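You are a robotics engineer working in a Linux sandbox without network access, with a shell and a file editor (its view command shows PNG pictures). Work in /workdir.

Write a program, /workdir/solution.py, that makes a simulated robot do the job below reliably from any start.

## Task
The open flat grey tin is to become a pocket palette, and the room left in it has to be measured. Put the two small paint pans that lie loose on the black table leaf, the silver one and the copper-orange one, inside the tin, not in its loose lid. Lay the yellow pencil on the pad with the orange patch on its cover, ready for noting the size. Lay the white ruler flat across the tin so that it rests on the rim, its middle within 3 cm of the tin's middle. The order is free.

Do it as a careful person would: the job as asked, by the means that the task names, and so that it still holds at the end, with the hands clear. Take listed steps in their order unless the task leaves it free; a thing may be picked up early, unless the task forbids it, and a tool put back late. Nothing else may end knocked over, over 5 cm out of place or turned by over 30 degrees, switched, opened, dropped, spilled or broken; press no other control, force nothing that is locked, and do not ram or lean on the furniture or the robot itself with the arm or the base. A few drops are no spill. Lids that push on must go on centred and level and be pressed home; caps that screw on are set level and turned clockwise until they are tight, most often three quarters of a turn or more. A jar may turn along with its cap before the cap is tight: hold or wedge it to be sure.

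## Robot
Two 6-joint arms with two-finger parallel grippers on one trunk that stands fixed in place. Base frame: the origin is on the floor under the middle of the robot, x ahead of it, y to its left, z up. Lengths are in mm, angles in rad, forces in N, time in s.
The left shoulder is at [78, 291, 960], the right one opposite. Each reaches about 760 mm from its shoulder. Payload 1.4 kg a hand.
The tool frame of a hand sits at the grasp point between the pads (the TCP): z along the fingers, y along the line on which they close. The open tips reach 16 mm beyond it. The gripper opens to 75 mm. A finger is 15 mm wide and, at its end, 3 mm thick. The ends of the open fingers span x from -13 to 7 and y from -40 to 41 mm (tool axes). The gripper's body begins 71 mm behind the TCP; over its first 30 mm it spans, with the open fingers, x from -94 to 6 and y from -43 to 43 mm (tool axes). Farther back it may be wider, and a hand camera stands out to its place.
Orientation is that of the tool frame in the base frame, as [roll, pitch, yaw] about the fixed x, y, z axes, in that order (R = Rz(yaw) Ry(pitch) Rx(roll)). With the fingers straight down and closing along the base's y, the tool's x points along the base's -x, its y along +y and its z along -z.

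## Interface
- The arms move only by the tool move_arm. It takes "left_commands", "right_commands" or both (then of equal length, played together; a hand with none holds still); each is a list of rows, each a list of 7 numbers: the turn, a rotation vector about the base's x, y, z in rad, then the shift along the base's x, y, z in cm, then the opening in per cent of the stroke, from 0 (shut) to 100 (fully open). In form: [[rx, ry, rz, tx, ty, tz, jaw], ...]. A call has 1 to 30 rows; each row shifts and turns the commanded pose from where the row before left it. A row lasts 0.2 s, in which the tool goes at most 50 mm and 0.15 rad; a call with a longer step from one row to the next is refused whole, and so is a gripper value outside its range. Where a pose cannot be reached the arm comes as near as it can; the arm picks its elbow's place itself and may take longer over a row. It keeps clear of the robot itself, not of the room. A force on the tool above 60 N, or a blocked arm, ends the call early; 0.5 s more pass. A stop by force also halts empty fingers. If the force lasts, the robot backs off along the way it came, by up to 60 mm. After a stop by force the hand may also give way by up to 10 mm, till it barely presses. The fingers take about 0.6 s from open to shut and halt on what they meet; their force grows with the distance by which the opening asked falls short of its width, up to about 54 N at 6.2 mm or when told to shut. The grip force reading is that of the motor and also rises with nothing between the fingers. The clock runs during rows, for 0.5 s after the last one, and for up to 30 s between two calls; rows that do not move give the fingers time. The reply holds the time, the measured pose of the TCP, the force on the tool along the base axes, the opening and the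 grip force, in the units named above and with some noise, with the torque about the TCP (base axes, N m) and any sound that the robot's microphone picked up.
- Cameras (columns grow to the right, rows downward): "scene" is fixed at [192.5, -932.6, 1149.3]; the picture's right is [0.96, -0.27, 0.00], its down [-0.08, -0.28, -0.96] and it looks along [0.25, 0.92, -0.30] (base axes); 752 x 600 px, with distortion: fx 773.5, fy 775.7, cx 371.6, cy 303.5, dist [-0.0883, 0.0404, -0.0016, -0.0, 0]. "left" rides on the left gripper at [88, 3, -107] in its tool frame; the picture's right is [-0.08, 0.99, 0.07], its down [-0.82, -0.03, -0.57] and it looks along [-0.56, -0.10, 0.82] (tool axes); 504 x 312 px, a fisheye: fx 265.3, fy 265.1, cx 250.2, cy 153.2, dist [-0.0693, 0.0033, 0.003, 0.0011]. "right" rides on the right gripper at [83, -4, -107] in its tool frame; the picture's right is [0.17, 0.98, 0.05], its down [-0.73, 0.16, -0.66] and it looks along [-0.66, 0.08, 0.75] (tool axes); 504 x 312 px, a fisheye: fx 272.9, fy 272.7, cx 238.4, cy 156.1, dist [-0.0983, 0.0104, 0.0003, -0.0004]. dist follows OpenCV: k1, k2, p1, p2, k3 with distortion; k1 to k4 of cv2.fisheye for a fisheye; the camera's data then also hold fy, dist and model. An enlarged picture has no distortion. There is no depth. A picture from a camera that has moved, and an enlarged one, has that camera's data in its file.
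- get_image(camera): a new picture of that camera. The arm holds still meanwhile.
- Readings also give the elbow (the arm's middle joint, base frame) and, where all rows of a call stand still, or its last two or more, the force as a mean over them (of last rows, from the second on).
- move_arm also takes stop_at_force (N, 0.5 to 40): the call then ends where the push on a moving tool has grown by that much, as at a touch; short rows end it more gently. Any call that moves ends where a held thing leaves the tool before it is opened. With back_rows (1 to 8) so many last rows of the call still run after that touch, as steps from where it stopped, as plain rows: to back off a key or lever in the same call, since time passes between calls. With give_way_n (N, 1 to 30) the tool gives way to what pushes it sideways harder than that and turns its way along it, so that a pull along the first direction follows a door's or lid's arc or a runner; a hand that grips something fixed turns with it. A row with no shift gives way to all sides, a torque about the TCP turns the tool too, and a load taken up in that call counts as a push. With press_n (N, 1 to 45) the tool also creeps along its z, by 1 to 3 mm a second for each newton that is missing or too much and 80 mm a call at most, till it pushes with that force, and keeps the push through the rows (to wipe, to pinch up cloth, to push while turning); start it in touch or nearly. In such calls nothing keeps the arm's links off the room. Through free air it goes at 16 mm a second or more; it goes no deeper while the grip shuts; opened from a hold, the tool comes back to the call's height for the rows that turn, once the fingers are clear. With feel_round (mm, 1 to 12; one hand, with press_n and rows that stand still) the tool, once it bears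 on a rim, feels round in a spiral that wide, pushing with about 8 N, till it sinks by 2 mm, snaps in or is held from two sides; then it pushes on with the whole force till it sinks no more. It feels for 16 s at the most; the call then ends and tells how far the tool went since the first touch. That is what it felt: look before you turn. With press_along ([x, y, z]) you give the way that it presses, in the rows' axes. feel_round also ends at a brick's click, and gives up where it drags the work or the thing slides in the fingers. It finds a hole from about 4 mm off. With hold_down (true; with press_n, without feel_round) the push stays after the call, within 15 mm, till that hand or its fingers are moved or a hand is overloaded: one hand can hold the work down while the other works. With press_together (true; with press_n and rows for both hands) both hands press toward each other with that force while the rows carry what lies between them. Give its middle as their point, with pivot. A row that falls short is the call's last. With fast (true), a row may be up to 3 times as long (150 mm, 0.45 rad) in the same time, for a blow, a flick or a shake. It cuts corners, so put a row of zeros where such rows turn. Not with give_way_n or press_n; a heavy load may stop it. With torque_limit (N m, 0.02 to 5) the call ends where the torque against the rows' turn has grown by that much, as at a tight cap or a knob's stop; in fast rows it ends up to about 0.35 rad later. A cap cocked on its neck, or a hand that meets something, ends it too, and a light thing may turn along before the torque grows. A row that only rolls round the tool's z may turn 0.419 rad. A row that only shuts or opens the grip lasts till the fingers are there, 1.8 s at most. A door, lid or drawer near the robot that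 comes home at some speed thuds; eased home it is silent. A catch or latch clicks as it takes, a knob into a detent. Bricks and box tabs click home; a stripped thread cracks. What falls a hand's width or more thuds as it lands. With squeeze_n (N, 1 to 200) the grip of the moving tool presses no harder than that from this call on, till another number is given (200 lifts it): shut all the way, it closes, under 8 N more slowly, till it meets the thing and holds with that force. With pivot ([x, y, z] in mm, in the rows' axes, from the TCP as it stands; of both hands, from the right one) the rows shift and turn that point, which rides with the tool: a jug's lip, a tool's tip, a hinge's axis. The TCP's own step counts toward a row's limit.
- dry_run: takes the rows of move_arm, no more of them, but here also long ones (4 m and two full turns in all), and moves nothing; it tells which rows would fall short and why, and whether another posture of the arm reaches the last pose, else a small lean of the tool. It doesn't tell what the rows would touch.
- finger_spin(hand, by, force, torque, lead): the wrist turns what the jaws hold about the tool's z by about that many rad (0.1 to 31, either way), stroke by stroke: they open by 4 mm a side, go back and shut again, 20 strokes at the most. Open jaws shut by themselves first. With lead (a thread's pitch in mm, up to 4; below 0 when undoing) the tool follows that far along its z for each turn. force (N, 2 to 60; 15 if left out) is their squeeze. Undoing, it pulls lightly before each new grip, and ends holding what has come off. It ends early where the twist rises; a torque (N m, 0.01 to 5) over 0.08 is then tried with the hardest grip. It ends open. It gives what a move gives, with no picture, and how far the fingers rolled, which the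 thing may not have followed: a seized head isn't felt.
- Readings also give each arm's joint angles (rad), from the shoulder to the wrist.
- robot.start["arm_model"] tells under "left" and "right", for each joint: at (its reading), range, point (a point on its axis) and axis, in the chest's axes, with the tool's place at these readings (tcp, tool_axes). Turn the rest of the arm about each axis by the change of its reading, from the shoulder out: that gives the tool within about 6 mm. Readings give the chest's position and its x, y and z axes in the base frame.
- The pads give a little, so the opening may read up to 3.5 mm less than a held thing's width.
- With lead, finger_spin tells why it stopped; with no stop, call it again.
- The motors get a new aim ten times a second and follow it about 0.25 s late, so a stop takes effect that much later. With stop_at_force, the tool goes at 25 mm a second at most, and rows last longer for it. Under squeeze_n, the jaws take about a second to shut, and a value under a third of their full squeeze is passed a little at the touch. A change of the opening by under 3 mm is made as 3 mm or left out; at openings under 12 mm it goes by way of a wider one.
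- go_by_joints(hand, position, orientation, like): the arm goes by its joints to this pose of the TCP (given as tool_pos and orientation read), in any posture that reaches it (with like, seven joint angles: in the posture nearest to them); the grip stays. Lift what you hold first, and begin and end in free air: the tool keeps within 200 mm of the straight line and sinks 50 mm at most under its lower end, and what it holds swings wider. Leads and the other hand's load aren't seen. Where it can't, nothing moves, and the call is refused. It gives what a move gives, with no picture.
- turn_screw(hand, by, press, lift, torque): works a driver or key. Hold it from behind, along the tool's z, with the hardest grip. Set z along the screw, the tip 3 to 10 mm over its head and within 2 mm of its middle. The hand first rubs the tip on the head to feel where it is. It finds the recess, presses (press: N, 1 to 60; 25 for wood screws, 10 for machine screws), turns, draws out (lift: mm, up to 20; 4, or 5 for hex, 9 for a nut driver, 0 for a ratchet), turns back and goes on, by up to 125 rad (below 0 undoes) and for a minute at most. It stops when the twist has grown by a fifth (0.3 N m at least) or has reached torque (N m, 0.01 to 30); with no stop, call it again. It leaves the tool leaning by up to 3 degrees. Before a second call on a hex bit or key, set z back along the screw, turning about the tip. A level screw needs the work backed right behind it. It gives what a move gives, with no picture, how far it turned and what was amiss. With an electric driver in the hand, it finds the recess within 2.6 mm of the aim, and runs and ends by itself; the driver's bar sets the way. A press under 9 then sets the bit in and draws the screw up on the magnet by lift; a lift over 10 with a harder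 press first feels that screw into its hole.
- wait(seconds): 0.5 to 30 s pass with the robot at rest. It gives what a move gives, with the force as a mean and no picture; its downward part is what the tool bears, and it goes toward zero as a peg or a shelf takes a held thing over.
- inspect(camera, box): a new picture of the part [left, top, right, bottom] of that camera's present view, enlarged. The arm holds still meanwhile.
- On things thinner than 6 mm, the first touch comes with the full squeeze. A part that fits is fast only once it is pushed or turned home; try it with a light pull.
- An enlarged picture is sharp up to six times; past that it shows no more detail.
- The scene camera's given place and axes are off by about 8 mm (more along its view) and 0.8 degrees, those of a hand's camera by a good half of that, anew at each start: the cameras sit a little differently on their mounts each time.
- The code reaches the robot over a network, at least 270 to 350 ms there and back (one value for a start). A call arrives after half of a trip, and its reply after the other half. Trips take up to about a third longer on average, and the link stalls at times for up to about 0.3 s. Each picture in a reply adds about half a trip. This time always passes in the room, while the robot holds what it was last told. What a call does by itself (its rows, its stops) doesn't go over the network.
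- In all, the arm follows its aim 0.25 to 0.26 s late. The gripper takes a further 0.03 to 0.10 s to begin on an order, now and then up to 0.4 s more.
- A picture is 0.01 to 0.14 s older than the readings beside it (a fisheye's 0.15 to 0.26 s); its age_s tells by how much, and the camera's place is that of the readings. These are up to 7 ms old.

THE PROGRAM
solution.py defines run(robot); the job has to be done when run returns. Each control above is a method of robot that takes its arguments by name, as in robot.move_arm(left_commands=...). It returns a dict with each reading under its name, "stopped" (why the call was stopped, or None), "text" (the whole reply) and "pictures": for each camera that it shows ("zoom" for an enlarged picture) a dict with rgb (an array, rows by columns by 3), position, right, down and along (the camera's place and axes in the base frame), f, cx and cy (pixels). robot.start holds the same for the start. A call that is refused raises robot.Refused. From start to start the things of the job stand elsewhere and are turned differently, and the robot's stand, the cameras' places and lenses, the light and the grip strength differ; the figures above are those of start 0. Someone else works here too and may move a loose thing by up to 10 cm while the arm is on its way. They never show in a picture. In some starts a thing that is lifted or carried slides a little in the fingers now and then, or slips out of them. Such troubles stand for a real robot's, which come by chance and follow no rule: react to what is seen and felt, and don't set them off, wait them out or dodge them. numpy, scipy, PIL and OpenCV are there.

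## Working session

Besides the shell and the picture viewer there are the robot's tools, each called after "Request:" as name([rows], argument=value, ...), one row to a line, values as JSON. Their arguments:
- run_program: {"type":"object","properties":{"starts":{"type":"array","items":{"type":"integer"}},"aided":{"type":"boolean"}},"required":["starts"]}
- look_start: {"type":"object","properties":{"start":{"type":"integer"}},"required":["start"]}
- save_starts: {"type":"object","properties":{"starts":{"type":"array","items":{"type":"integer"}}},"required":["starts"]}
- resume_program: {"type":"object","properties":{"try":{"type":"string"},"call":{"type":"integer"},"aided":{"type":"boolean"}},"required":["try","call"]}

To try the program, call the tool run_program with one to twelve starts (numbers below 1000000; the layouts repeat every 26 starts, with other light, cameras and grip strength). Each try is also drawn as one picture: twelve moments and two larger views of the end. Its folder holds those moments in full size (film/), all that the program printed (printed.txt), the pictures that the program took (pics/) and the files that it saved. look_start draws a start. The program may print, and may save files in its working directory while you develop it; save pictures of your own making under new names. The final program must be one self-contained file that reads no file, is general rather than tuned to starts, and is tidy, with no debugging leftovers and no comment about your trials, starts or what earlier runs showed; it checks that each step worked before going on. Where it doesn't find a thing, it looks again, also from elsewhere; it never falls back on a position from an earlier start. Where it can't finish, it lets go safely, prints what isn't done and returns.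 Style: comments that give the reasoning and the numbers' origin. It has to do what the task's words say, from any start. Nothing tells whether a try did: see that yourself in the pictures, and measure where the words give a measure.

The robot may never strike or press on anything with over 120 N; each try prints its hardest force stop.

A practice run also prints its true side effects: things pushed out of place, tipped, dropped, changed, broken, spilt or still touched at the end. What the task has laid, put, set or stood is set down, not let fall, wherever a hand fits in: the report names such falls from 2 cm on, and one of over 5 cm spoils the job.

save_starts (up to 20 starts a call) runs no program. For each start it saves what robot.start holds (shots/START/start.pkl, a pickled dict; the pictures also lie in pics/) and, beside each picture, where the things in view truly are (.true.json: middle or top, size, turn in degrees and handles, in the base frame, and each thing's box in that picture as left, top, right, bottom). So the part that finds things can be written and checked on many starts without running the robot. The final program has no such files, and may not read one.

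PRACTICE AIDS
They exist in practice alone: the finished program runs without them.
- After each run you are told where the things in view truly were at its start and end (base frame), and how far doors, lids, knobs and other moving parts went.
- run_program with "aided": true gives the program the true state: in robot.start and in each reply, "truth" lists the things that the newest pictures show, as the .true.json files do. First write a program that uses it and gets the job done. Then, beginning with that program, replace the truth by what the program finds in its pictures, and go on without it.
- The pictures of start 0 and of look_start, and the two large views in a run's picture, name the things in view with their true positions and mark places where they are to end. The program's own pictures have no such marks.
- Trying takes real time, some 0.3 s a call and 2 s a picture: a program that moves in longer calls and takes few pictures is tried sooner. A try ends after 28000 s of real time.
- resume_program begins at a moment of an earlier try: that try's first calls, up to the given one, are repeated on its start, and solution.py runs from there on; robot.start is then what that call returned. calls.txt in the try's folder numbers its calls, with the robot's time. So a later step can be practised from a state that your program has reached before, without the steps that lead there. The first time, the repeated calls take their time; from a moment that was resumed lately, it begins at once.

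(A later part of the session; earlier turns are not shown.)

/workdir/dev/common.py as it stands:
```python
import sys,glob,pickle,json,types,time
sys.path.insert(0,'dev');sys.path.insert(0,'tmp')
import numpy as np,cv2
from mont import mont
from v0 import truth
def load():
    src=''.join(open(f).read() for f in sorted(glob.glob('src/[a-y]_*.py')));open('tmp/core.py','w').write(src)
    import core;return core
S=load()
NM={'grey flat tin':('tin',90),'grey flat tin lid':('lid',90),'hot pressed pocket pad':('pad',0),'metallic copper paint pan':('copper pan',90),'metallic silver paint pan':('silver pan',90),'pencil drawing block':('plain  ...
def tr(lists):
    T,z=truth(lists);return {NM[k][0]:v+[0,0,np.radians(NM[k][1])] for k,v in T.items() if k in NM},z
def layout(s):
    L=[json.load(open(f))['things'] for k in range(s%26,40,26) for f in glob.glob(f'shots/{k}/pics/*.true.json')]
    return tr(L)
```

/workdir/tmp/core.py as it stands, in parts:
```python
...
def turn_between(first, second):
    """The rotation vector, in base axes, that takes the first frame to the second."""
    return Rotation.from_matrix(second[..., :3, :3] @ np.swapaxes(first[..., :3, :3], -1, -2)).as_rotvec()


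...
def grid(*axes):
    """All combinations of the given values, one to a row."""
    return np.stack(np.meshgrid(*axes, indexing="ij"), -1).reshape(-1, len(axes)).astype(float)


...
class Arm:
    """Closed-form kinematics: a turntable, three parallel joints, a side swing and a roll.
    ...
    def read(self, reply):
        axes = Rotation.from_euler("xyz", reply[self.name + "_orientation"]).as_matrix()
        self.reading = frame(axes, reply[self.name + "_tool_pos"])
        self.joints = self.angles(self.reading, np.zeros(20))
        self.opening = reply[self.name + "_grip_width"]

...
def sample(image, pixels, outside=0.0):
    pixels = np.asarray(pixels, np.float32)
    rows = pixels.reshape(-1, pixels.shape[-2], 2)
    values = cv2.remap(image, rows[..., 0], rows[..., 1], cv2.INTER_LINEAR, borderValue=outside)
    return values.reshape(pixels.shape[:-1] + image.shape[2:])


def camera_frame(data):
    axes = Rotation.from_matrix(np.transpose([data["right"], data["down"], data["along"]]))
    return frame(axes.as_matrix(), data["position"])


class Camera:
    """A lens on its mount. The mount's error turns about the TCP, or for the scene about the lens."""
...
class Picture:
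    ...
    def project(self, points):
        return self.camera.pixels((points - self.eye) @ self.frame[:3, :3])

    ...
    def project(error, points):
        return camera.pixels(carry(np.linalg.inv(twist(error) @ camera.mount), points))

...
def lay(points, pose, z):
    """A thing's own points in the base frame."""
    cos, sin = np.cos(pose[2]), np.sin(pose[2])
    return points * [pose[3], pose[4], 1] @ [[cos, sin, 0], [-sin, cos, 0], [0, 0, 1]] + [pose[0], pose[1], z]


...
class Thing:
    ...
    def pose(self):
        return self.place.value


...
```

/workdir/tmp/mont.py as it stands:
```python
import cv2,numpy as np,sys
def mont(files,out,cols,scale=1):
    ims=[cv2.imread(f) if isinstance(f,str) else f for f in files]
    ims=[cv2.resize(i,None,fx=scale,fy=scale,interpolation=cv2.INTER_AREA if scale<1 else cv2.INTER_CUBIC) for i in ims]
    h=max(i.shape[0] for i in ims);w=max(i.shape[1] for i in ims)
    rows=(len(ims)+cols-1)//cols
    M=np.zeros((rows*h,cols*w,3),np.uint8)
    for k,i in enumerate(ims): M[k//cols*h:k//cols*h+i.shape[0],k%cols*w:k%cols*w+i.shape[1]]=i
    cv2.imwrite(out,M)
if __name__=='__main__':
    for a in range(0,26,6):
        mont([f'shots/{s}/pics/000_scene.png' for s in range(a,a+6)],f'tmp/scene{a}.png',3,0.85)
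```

View /workdir/tmp/h.png

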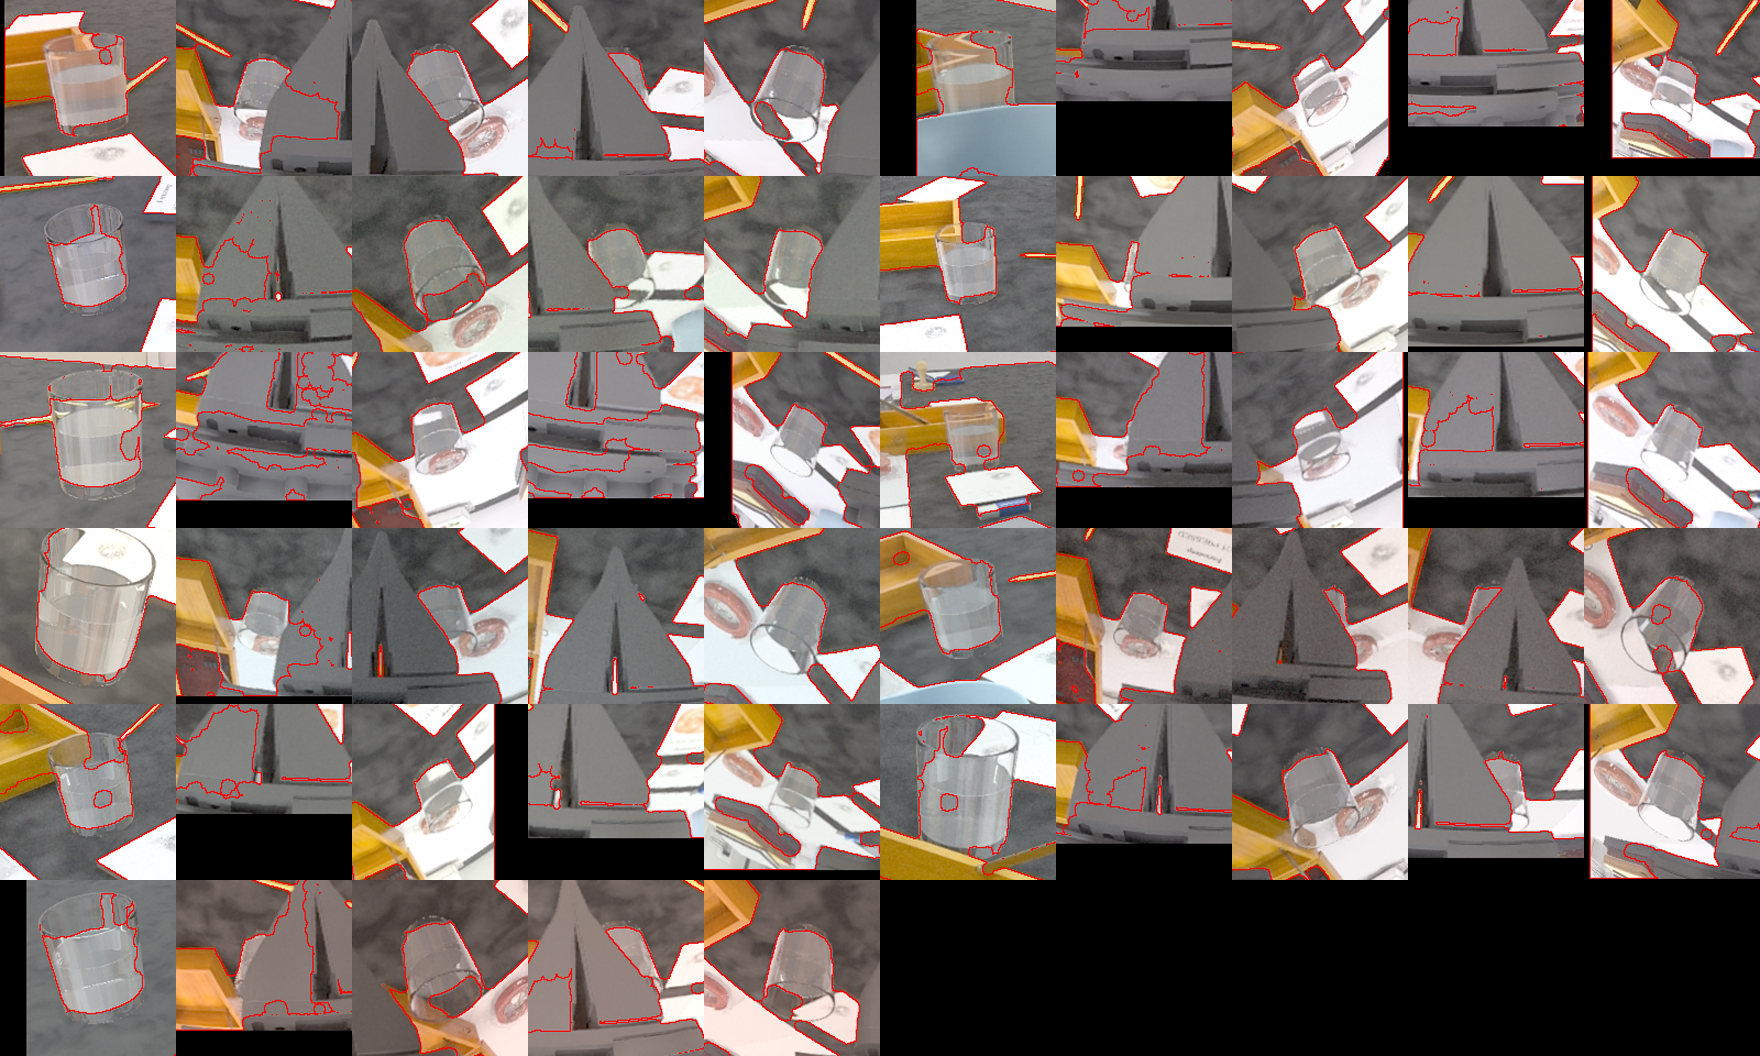

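```bash
cd /workdir && cat > dev/t_obs.py <<'E'
from common import *
from scipy import ndimage
CELL=5
X=np.arange(*S.WORK_X,CELL);Y=np.arange(*S.WORK_Y,CELL)
def leafmask(p):
    g=cv2.GaussianBlur(p.colour.max(2),(0,0),0.7)
    busy=(g>1.8*p.black+4).astype(np.uint8)
    busy=cv2.morphologyEx(busy,cv2.MORPH_CLOSE,np.ones((9,9)))
    return (1-busy)*p.clear
ims=[]
for s in (52,54,55,57,58,62,66,68,72,73,74,75):
    T,z,arms,cams,M,P=pickle.load(open(f'tmp/sv{s}.pkl','rb'))
    cells=S.grid(X,Y,[M.z+18]).reshape(len(X),len(Y),3)
    free=np.zeros(cells.shape[:2],bool);seen=free.copy()
    for p in P:
        px=p.project(cells)
        free|=ndimage.binary_opening(S.sample(leafmask(p),px)>.99,np.ones((3,3)))
        seen|=S.sample(p.clear,px)>.99
    im=np.zeros(free.shape+(3,),np.uint8);im[free]=60;im[~free]=200;im[~seen]=(200,100,0)
    im=cv2.resize(im,None,fx=2,fy=2,interpolation=0)
    f=lambda p:(int((p[1]-Y[0])/CELL*2),int((p[0]-X[0])/CELL*2))
    for n,t in M.things.items():
        k=t.kind;c=S.lay(np.array([[1,1,0],[1,-1,0],[-1,-1,0],[-1,1,0]])*[k.length/2,k.width/2,0],t.pose,0)
        cv2.polylines(im,[np.array([f(q) for q in c])],True,(0,200,0))
    off=M.things['pad'].pose[:2]-T['pad'][:2]
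    for n,r in(('glass',40),('sponge',30),('eraser',12)):
        if n in T: cv2.circle(im,f(T[n][:2]+off),int(r/CELL*2),(0,0,255))
    im=im[::-1,::-1].copy();cv2.putText(im,str(s),(5,20),0,.6,(0,0,255));ims.append(im)
mont(ims,'tmp/h.png',4,1)
E
python dev/t_obs.py
```

```text
(no output)
```

View /workdir/tmp/h.png

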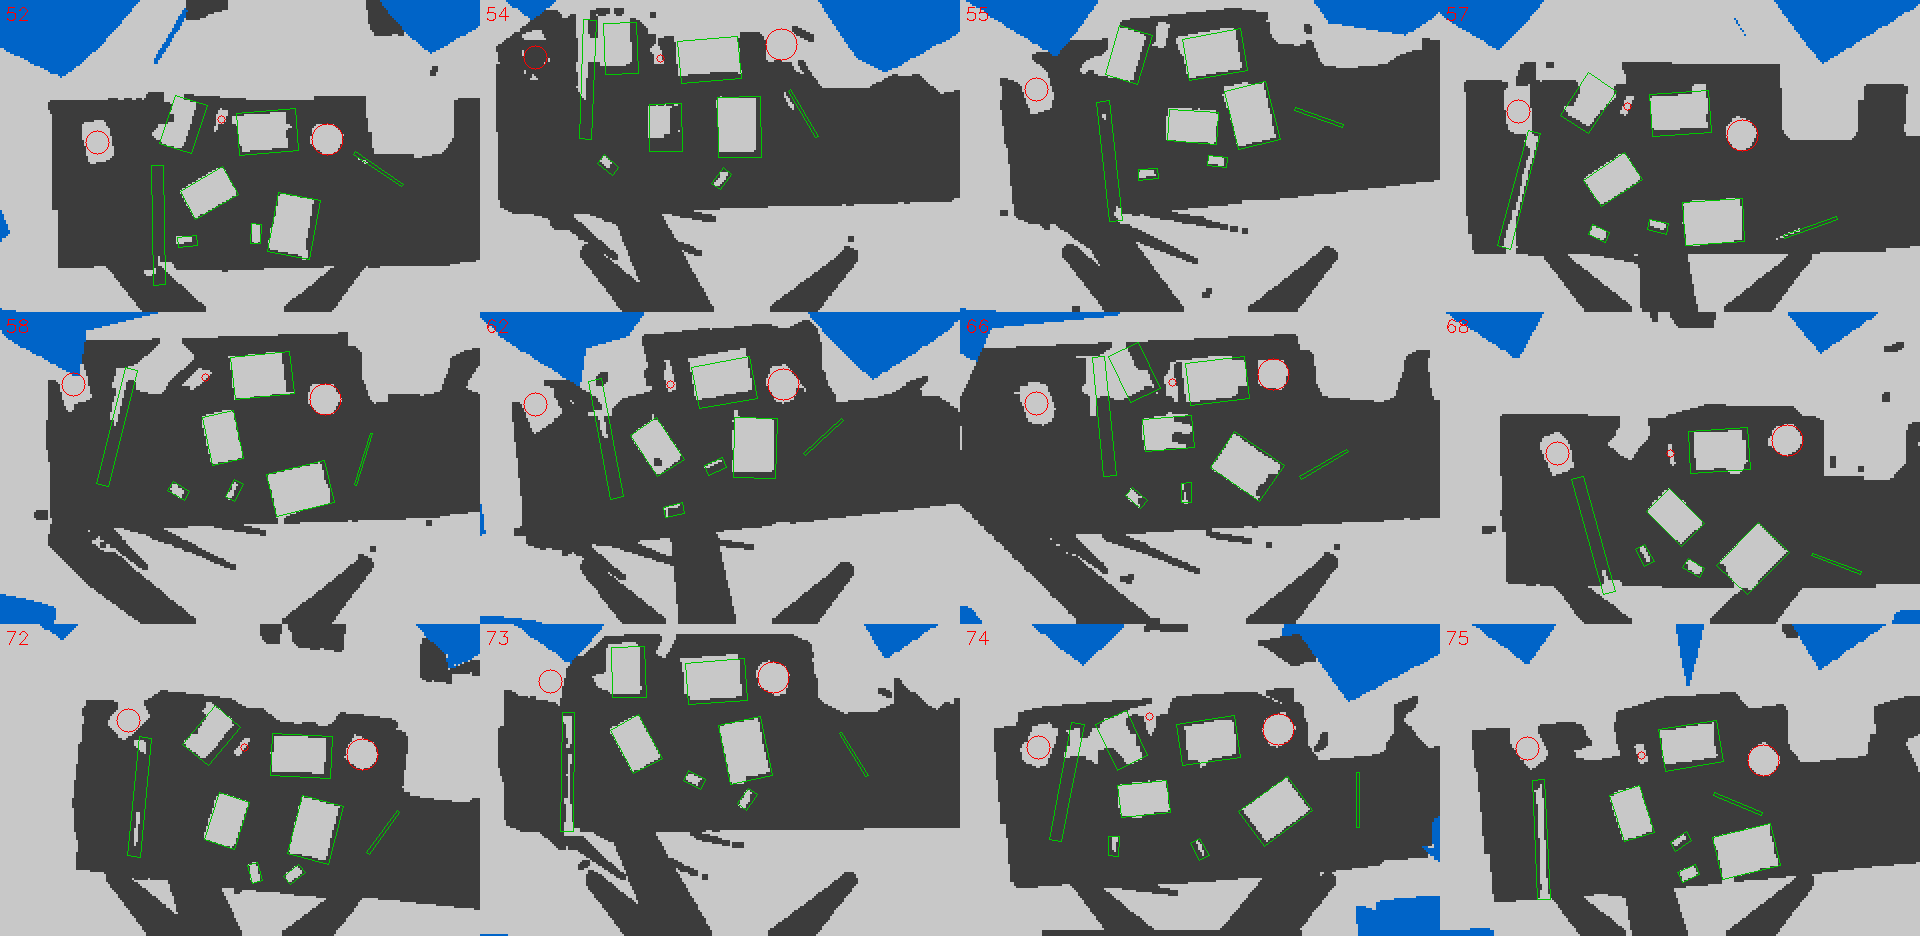

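```bash
cd /workdir && df -h . | tail -1 && rm -f tmp/004_* && python - <<'E'
import sys;sys.path.insert(0,'dev')
from common import *
import scipy;print(scipy.__version__)
st,L=pickle.load(open('runs/005_start52/log.pkl','rb'))
arms={h:S.Arm(h,st) for h in('left','right')};cams={c:S.Camera(st['pictures'][c],arms.get(c)) for c in st['pictures']}
print({k:v for k,v in st['pictures']['left'].items() if k!='rgb'}, st['left_orientation'])
print(arms['left'].limits)
for l in L:
    if l[0] in('move','scene'):continue
    a=arms[l[1]];a.read(l[3]);d=l[2]['pictures'][l[1]]
    R=S.camera_frame(d)@np.linalg.inv(cams[l[1]].mount)
    print(R[:3,3]-a.reading[:3,3],S.turn_between(a.reading,R)*1000)
print(L[0][4]['text'])
E
```

```text
/dev/vda        252G  2.6G   79G   4% /
1.16.1
{'position': array([ 237.9,  119.6, 1058.8]), 'right': array([0.19, 0.98, 0.02]), 'down': array([ 0.75, -0.16,  0.65]), 'along': array([ 0.64, -0.11, -0.76]), 'f': 283.6, 'cx': 251.5, 'cy': 153.5, 'fy': 283.4, 'dist': array([-0.1 ,  0.01,  0.01, -0.  ]), 'model': 'fisheye', 'age_s': 0.246} [-3.133, 0.002, 3.138]
[[-3.02  2.58]
 [-1.54  2.06]
 [-0.21  2.81]
 [-1.3   1.78]
 [-1.54  1.54]
 [-2.06  2.06]]
[-0.04 -0.17 -0.12] [ 1.91 -0.82  0.08]
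[0.19 0.19 0.05] [ 1.77 -0.91 -1.05]
[-0.01 -0.05  0.11] [1.71 0.32 0.82]
[ 0.04 -0.12  0.04] [ 2.   -0.37  0.42]
[-0.14 -0.14  0.19] [ 0.8  -0.96  0.34]
[ 0.56  0.27 -0.2 ] [ 0.12  0.13 -0.73]
[ 0.72 -0.03  0.45] [ 1.35 -3.19  0.77]
[ 0.07 -0.18  0.18] [-0.57 -0.16 -1.09]
[-0.1   0.16 -0.13] [ 0.77 -1.09  0.41]
[ 0.21  0.09 -0.38] [2.1  1.   0.46]
[ 0.02 -0.07  0.06] [-0.66 -1.58 -0.08]
[0.35 0.24 0.07] [ 0.82 -0.39  0.8 ]
time_s: 3.5
left_tool_pos: [399.7, 298.8, 1060.2]
left_orientation: [3.136, 1.086, 3.14]
left_wrist_force: [2.5, -1.7, 1.6]
left_ft_torque: [-0.02, 0.07, 0.04]
left_grip_width: 75.0
left_grip_force: 0.0
left_joint angles: [0.009, -0.489, 0.0, 2.229, 0.316, 1.583, 0.003]
left_elbow: [-43.9, 301.0, 1193.1]
right_tool_pos: [399.2, -300.1, 1060.3]
right_orientation: [3.138, 1.091, 3.135]
right_wrist_force: [2.5, 1.4, 2.4]
right_ft_torque: [0.02, 0.08, -0.07]
right_grip_width: 75.0
right_grip_force: 0.1
right_joint angles: [0.003, -0.494, 0.0, 2.236, 0.309, 1.576, 0.005]
right_elbow: [-45.0, -300.0, 1191.9]
left joints allow a turn about the tool's z of: [2.094, -2.094]
right joints allow a turn about the tool's z of: [2.094, -2.094]
chest position: [-0.2, 0.1, 960.0]
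chest axes: [[1.0, 0.0, 0.0], [0.0, 1.0, 0.0], [0.0, 0.0, 1.0]]
```

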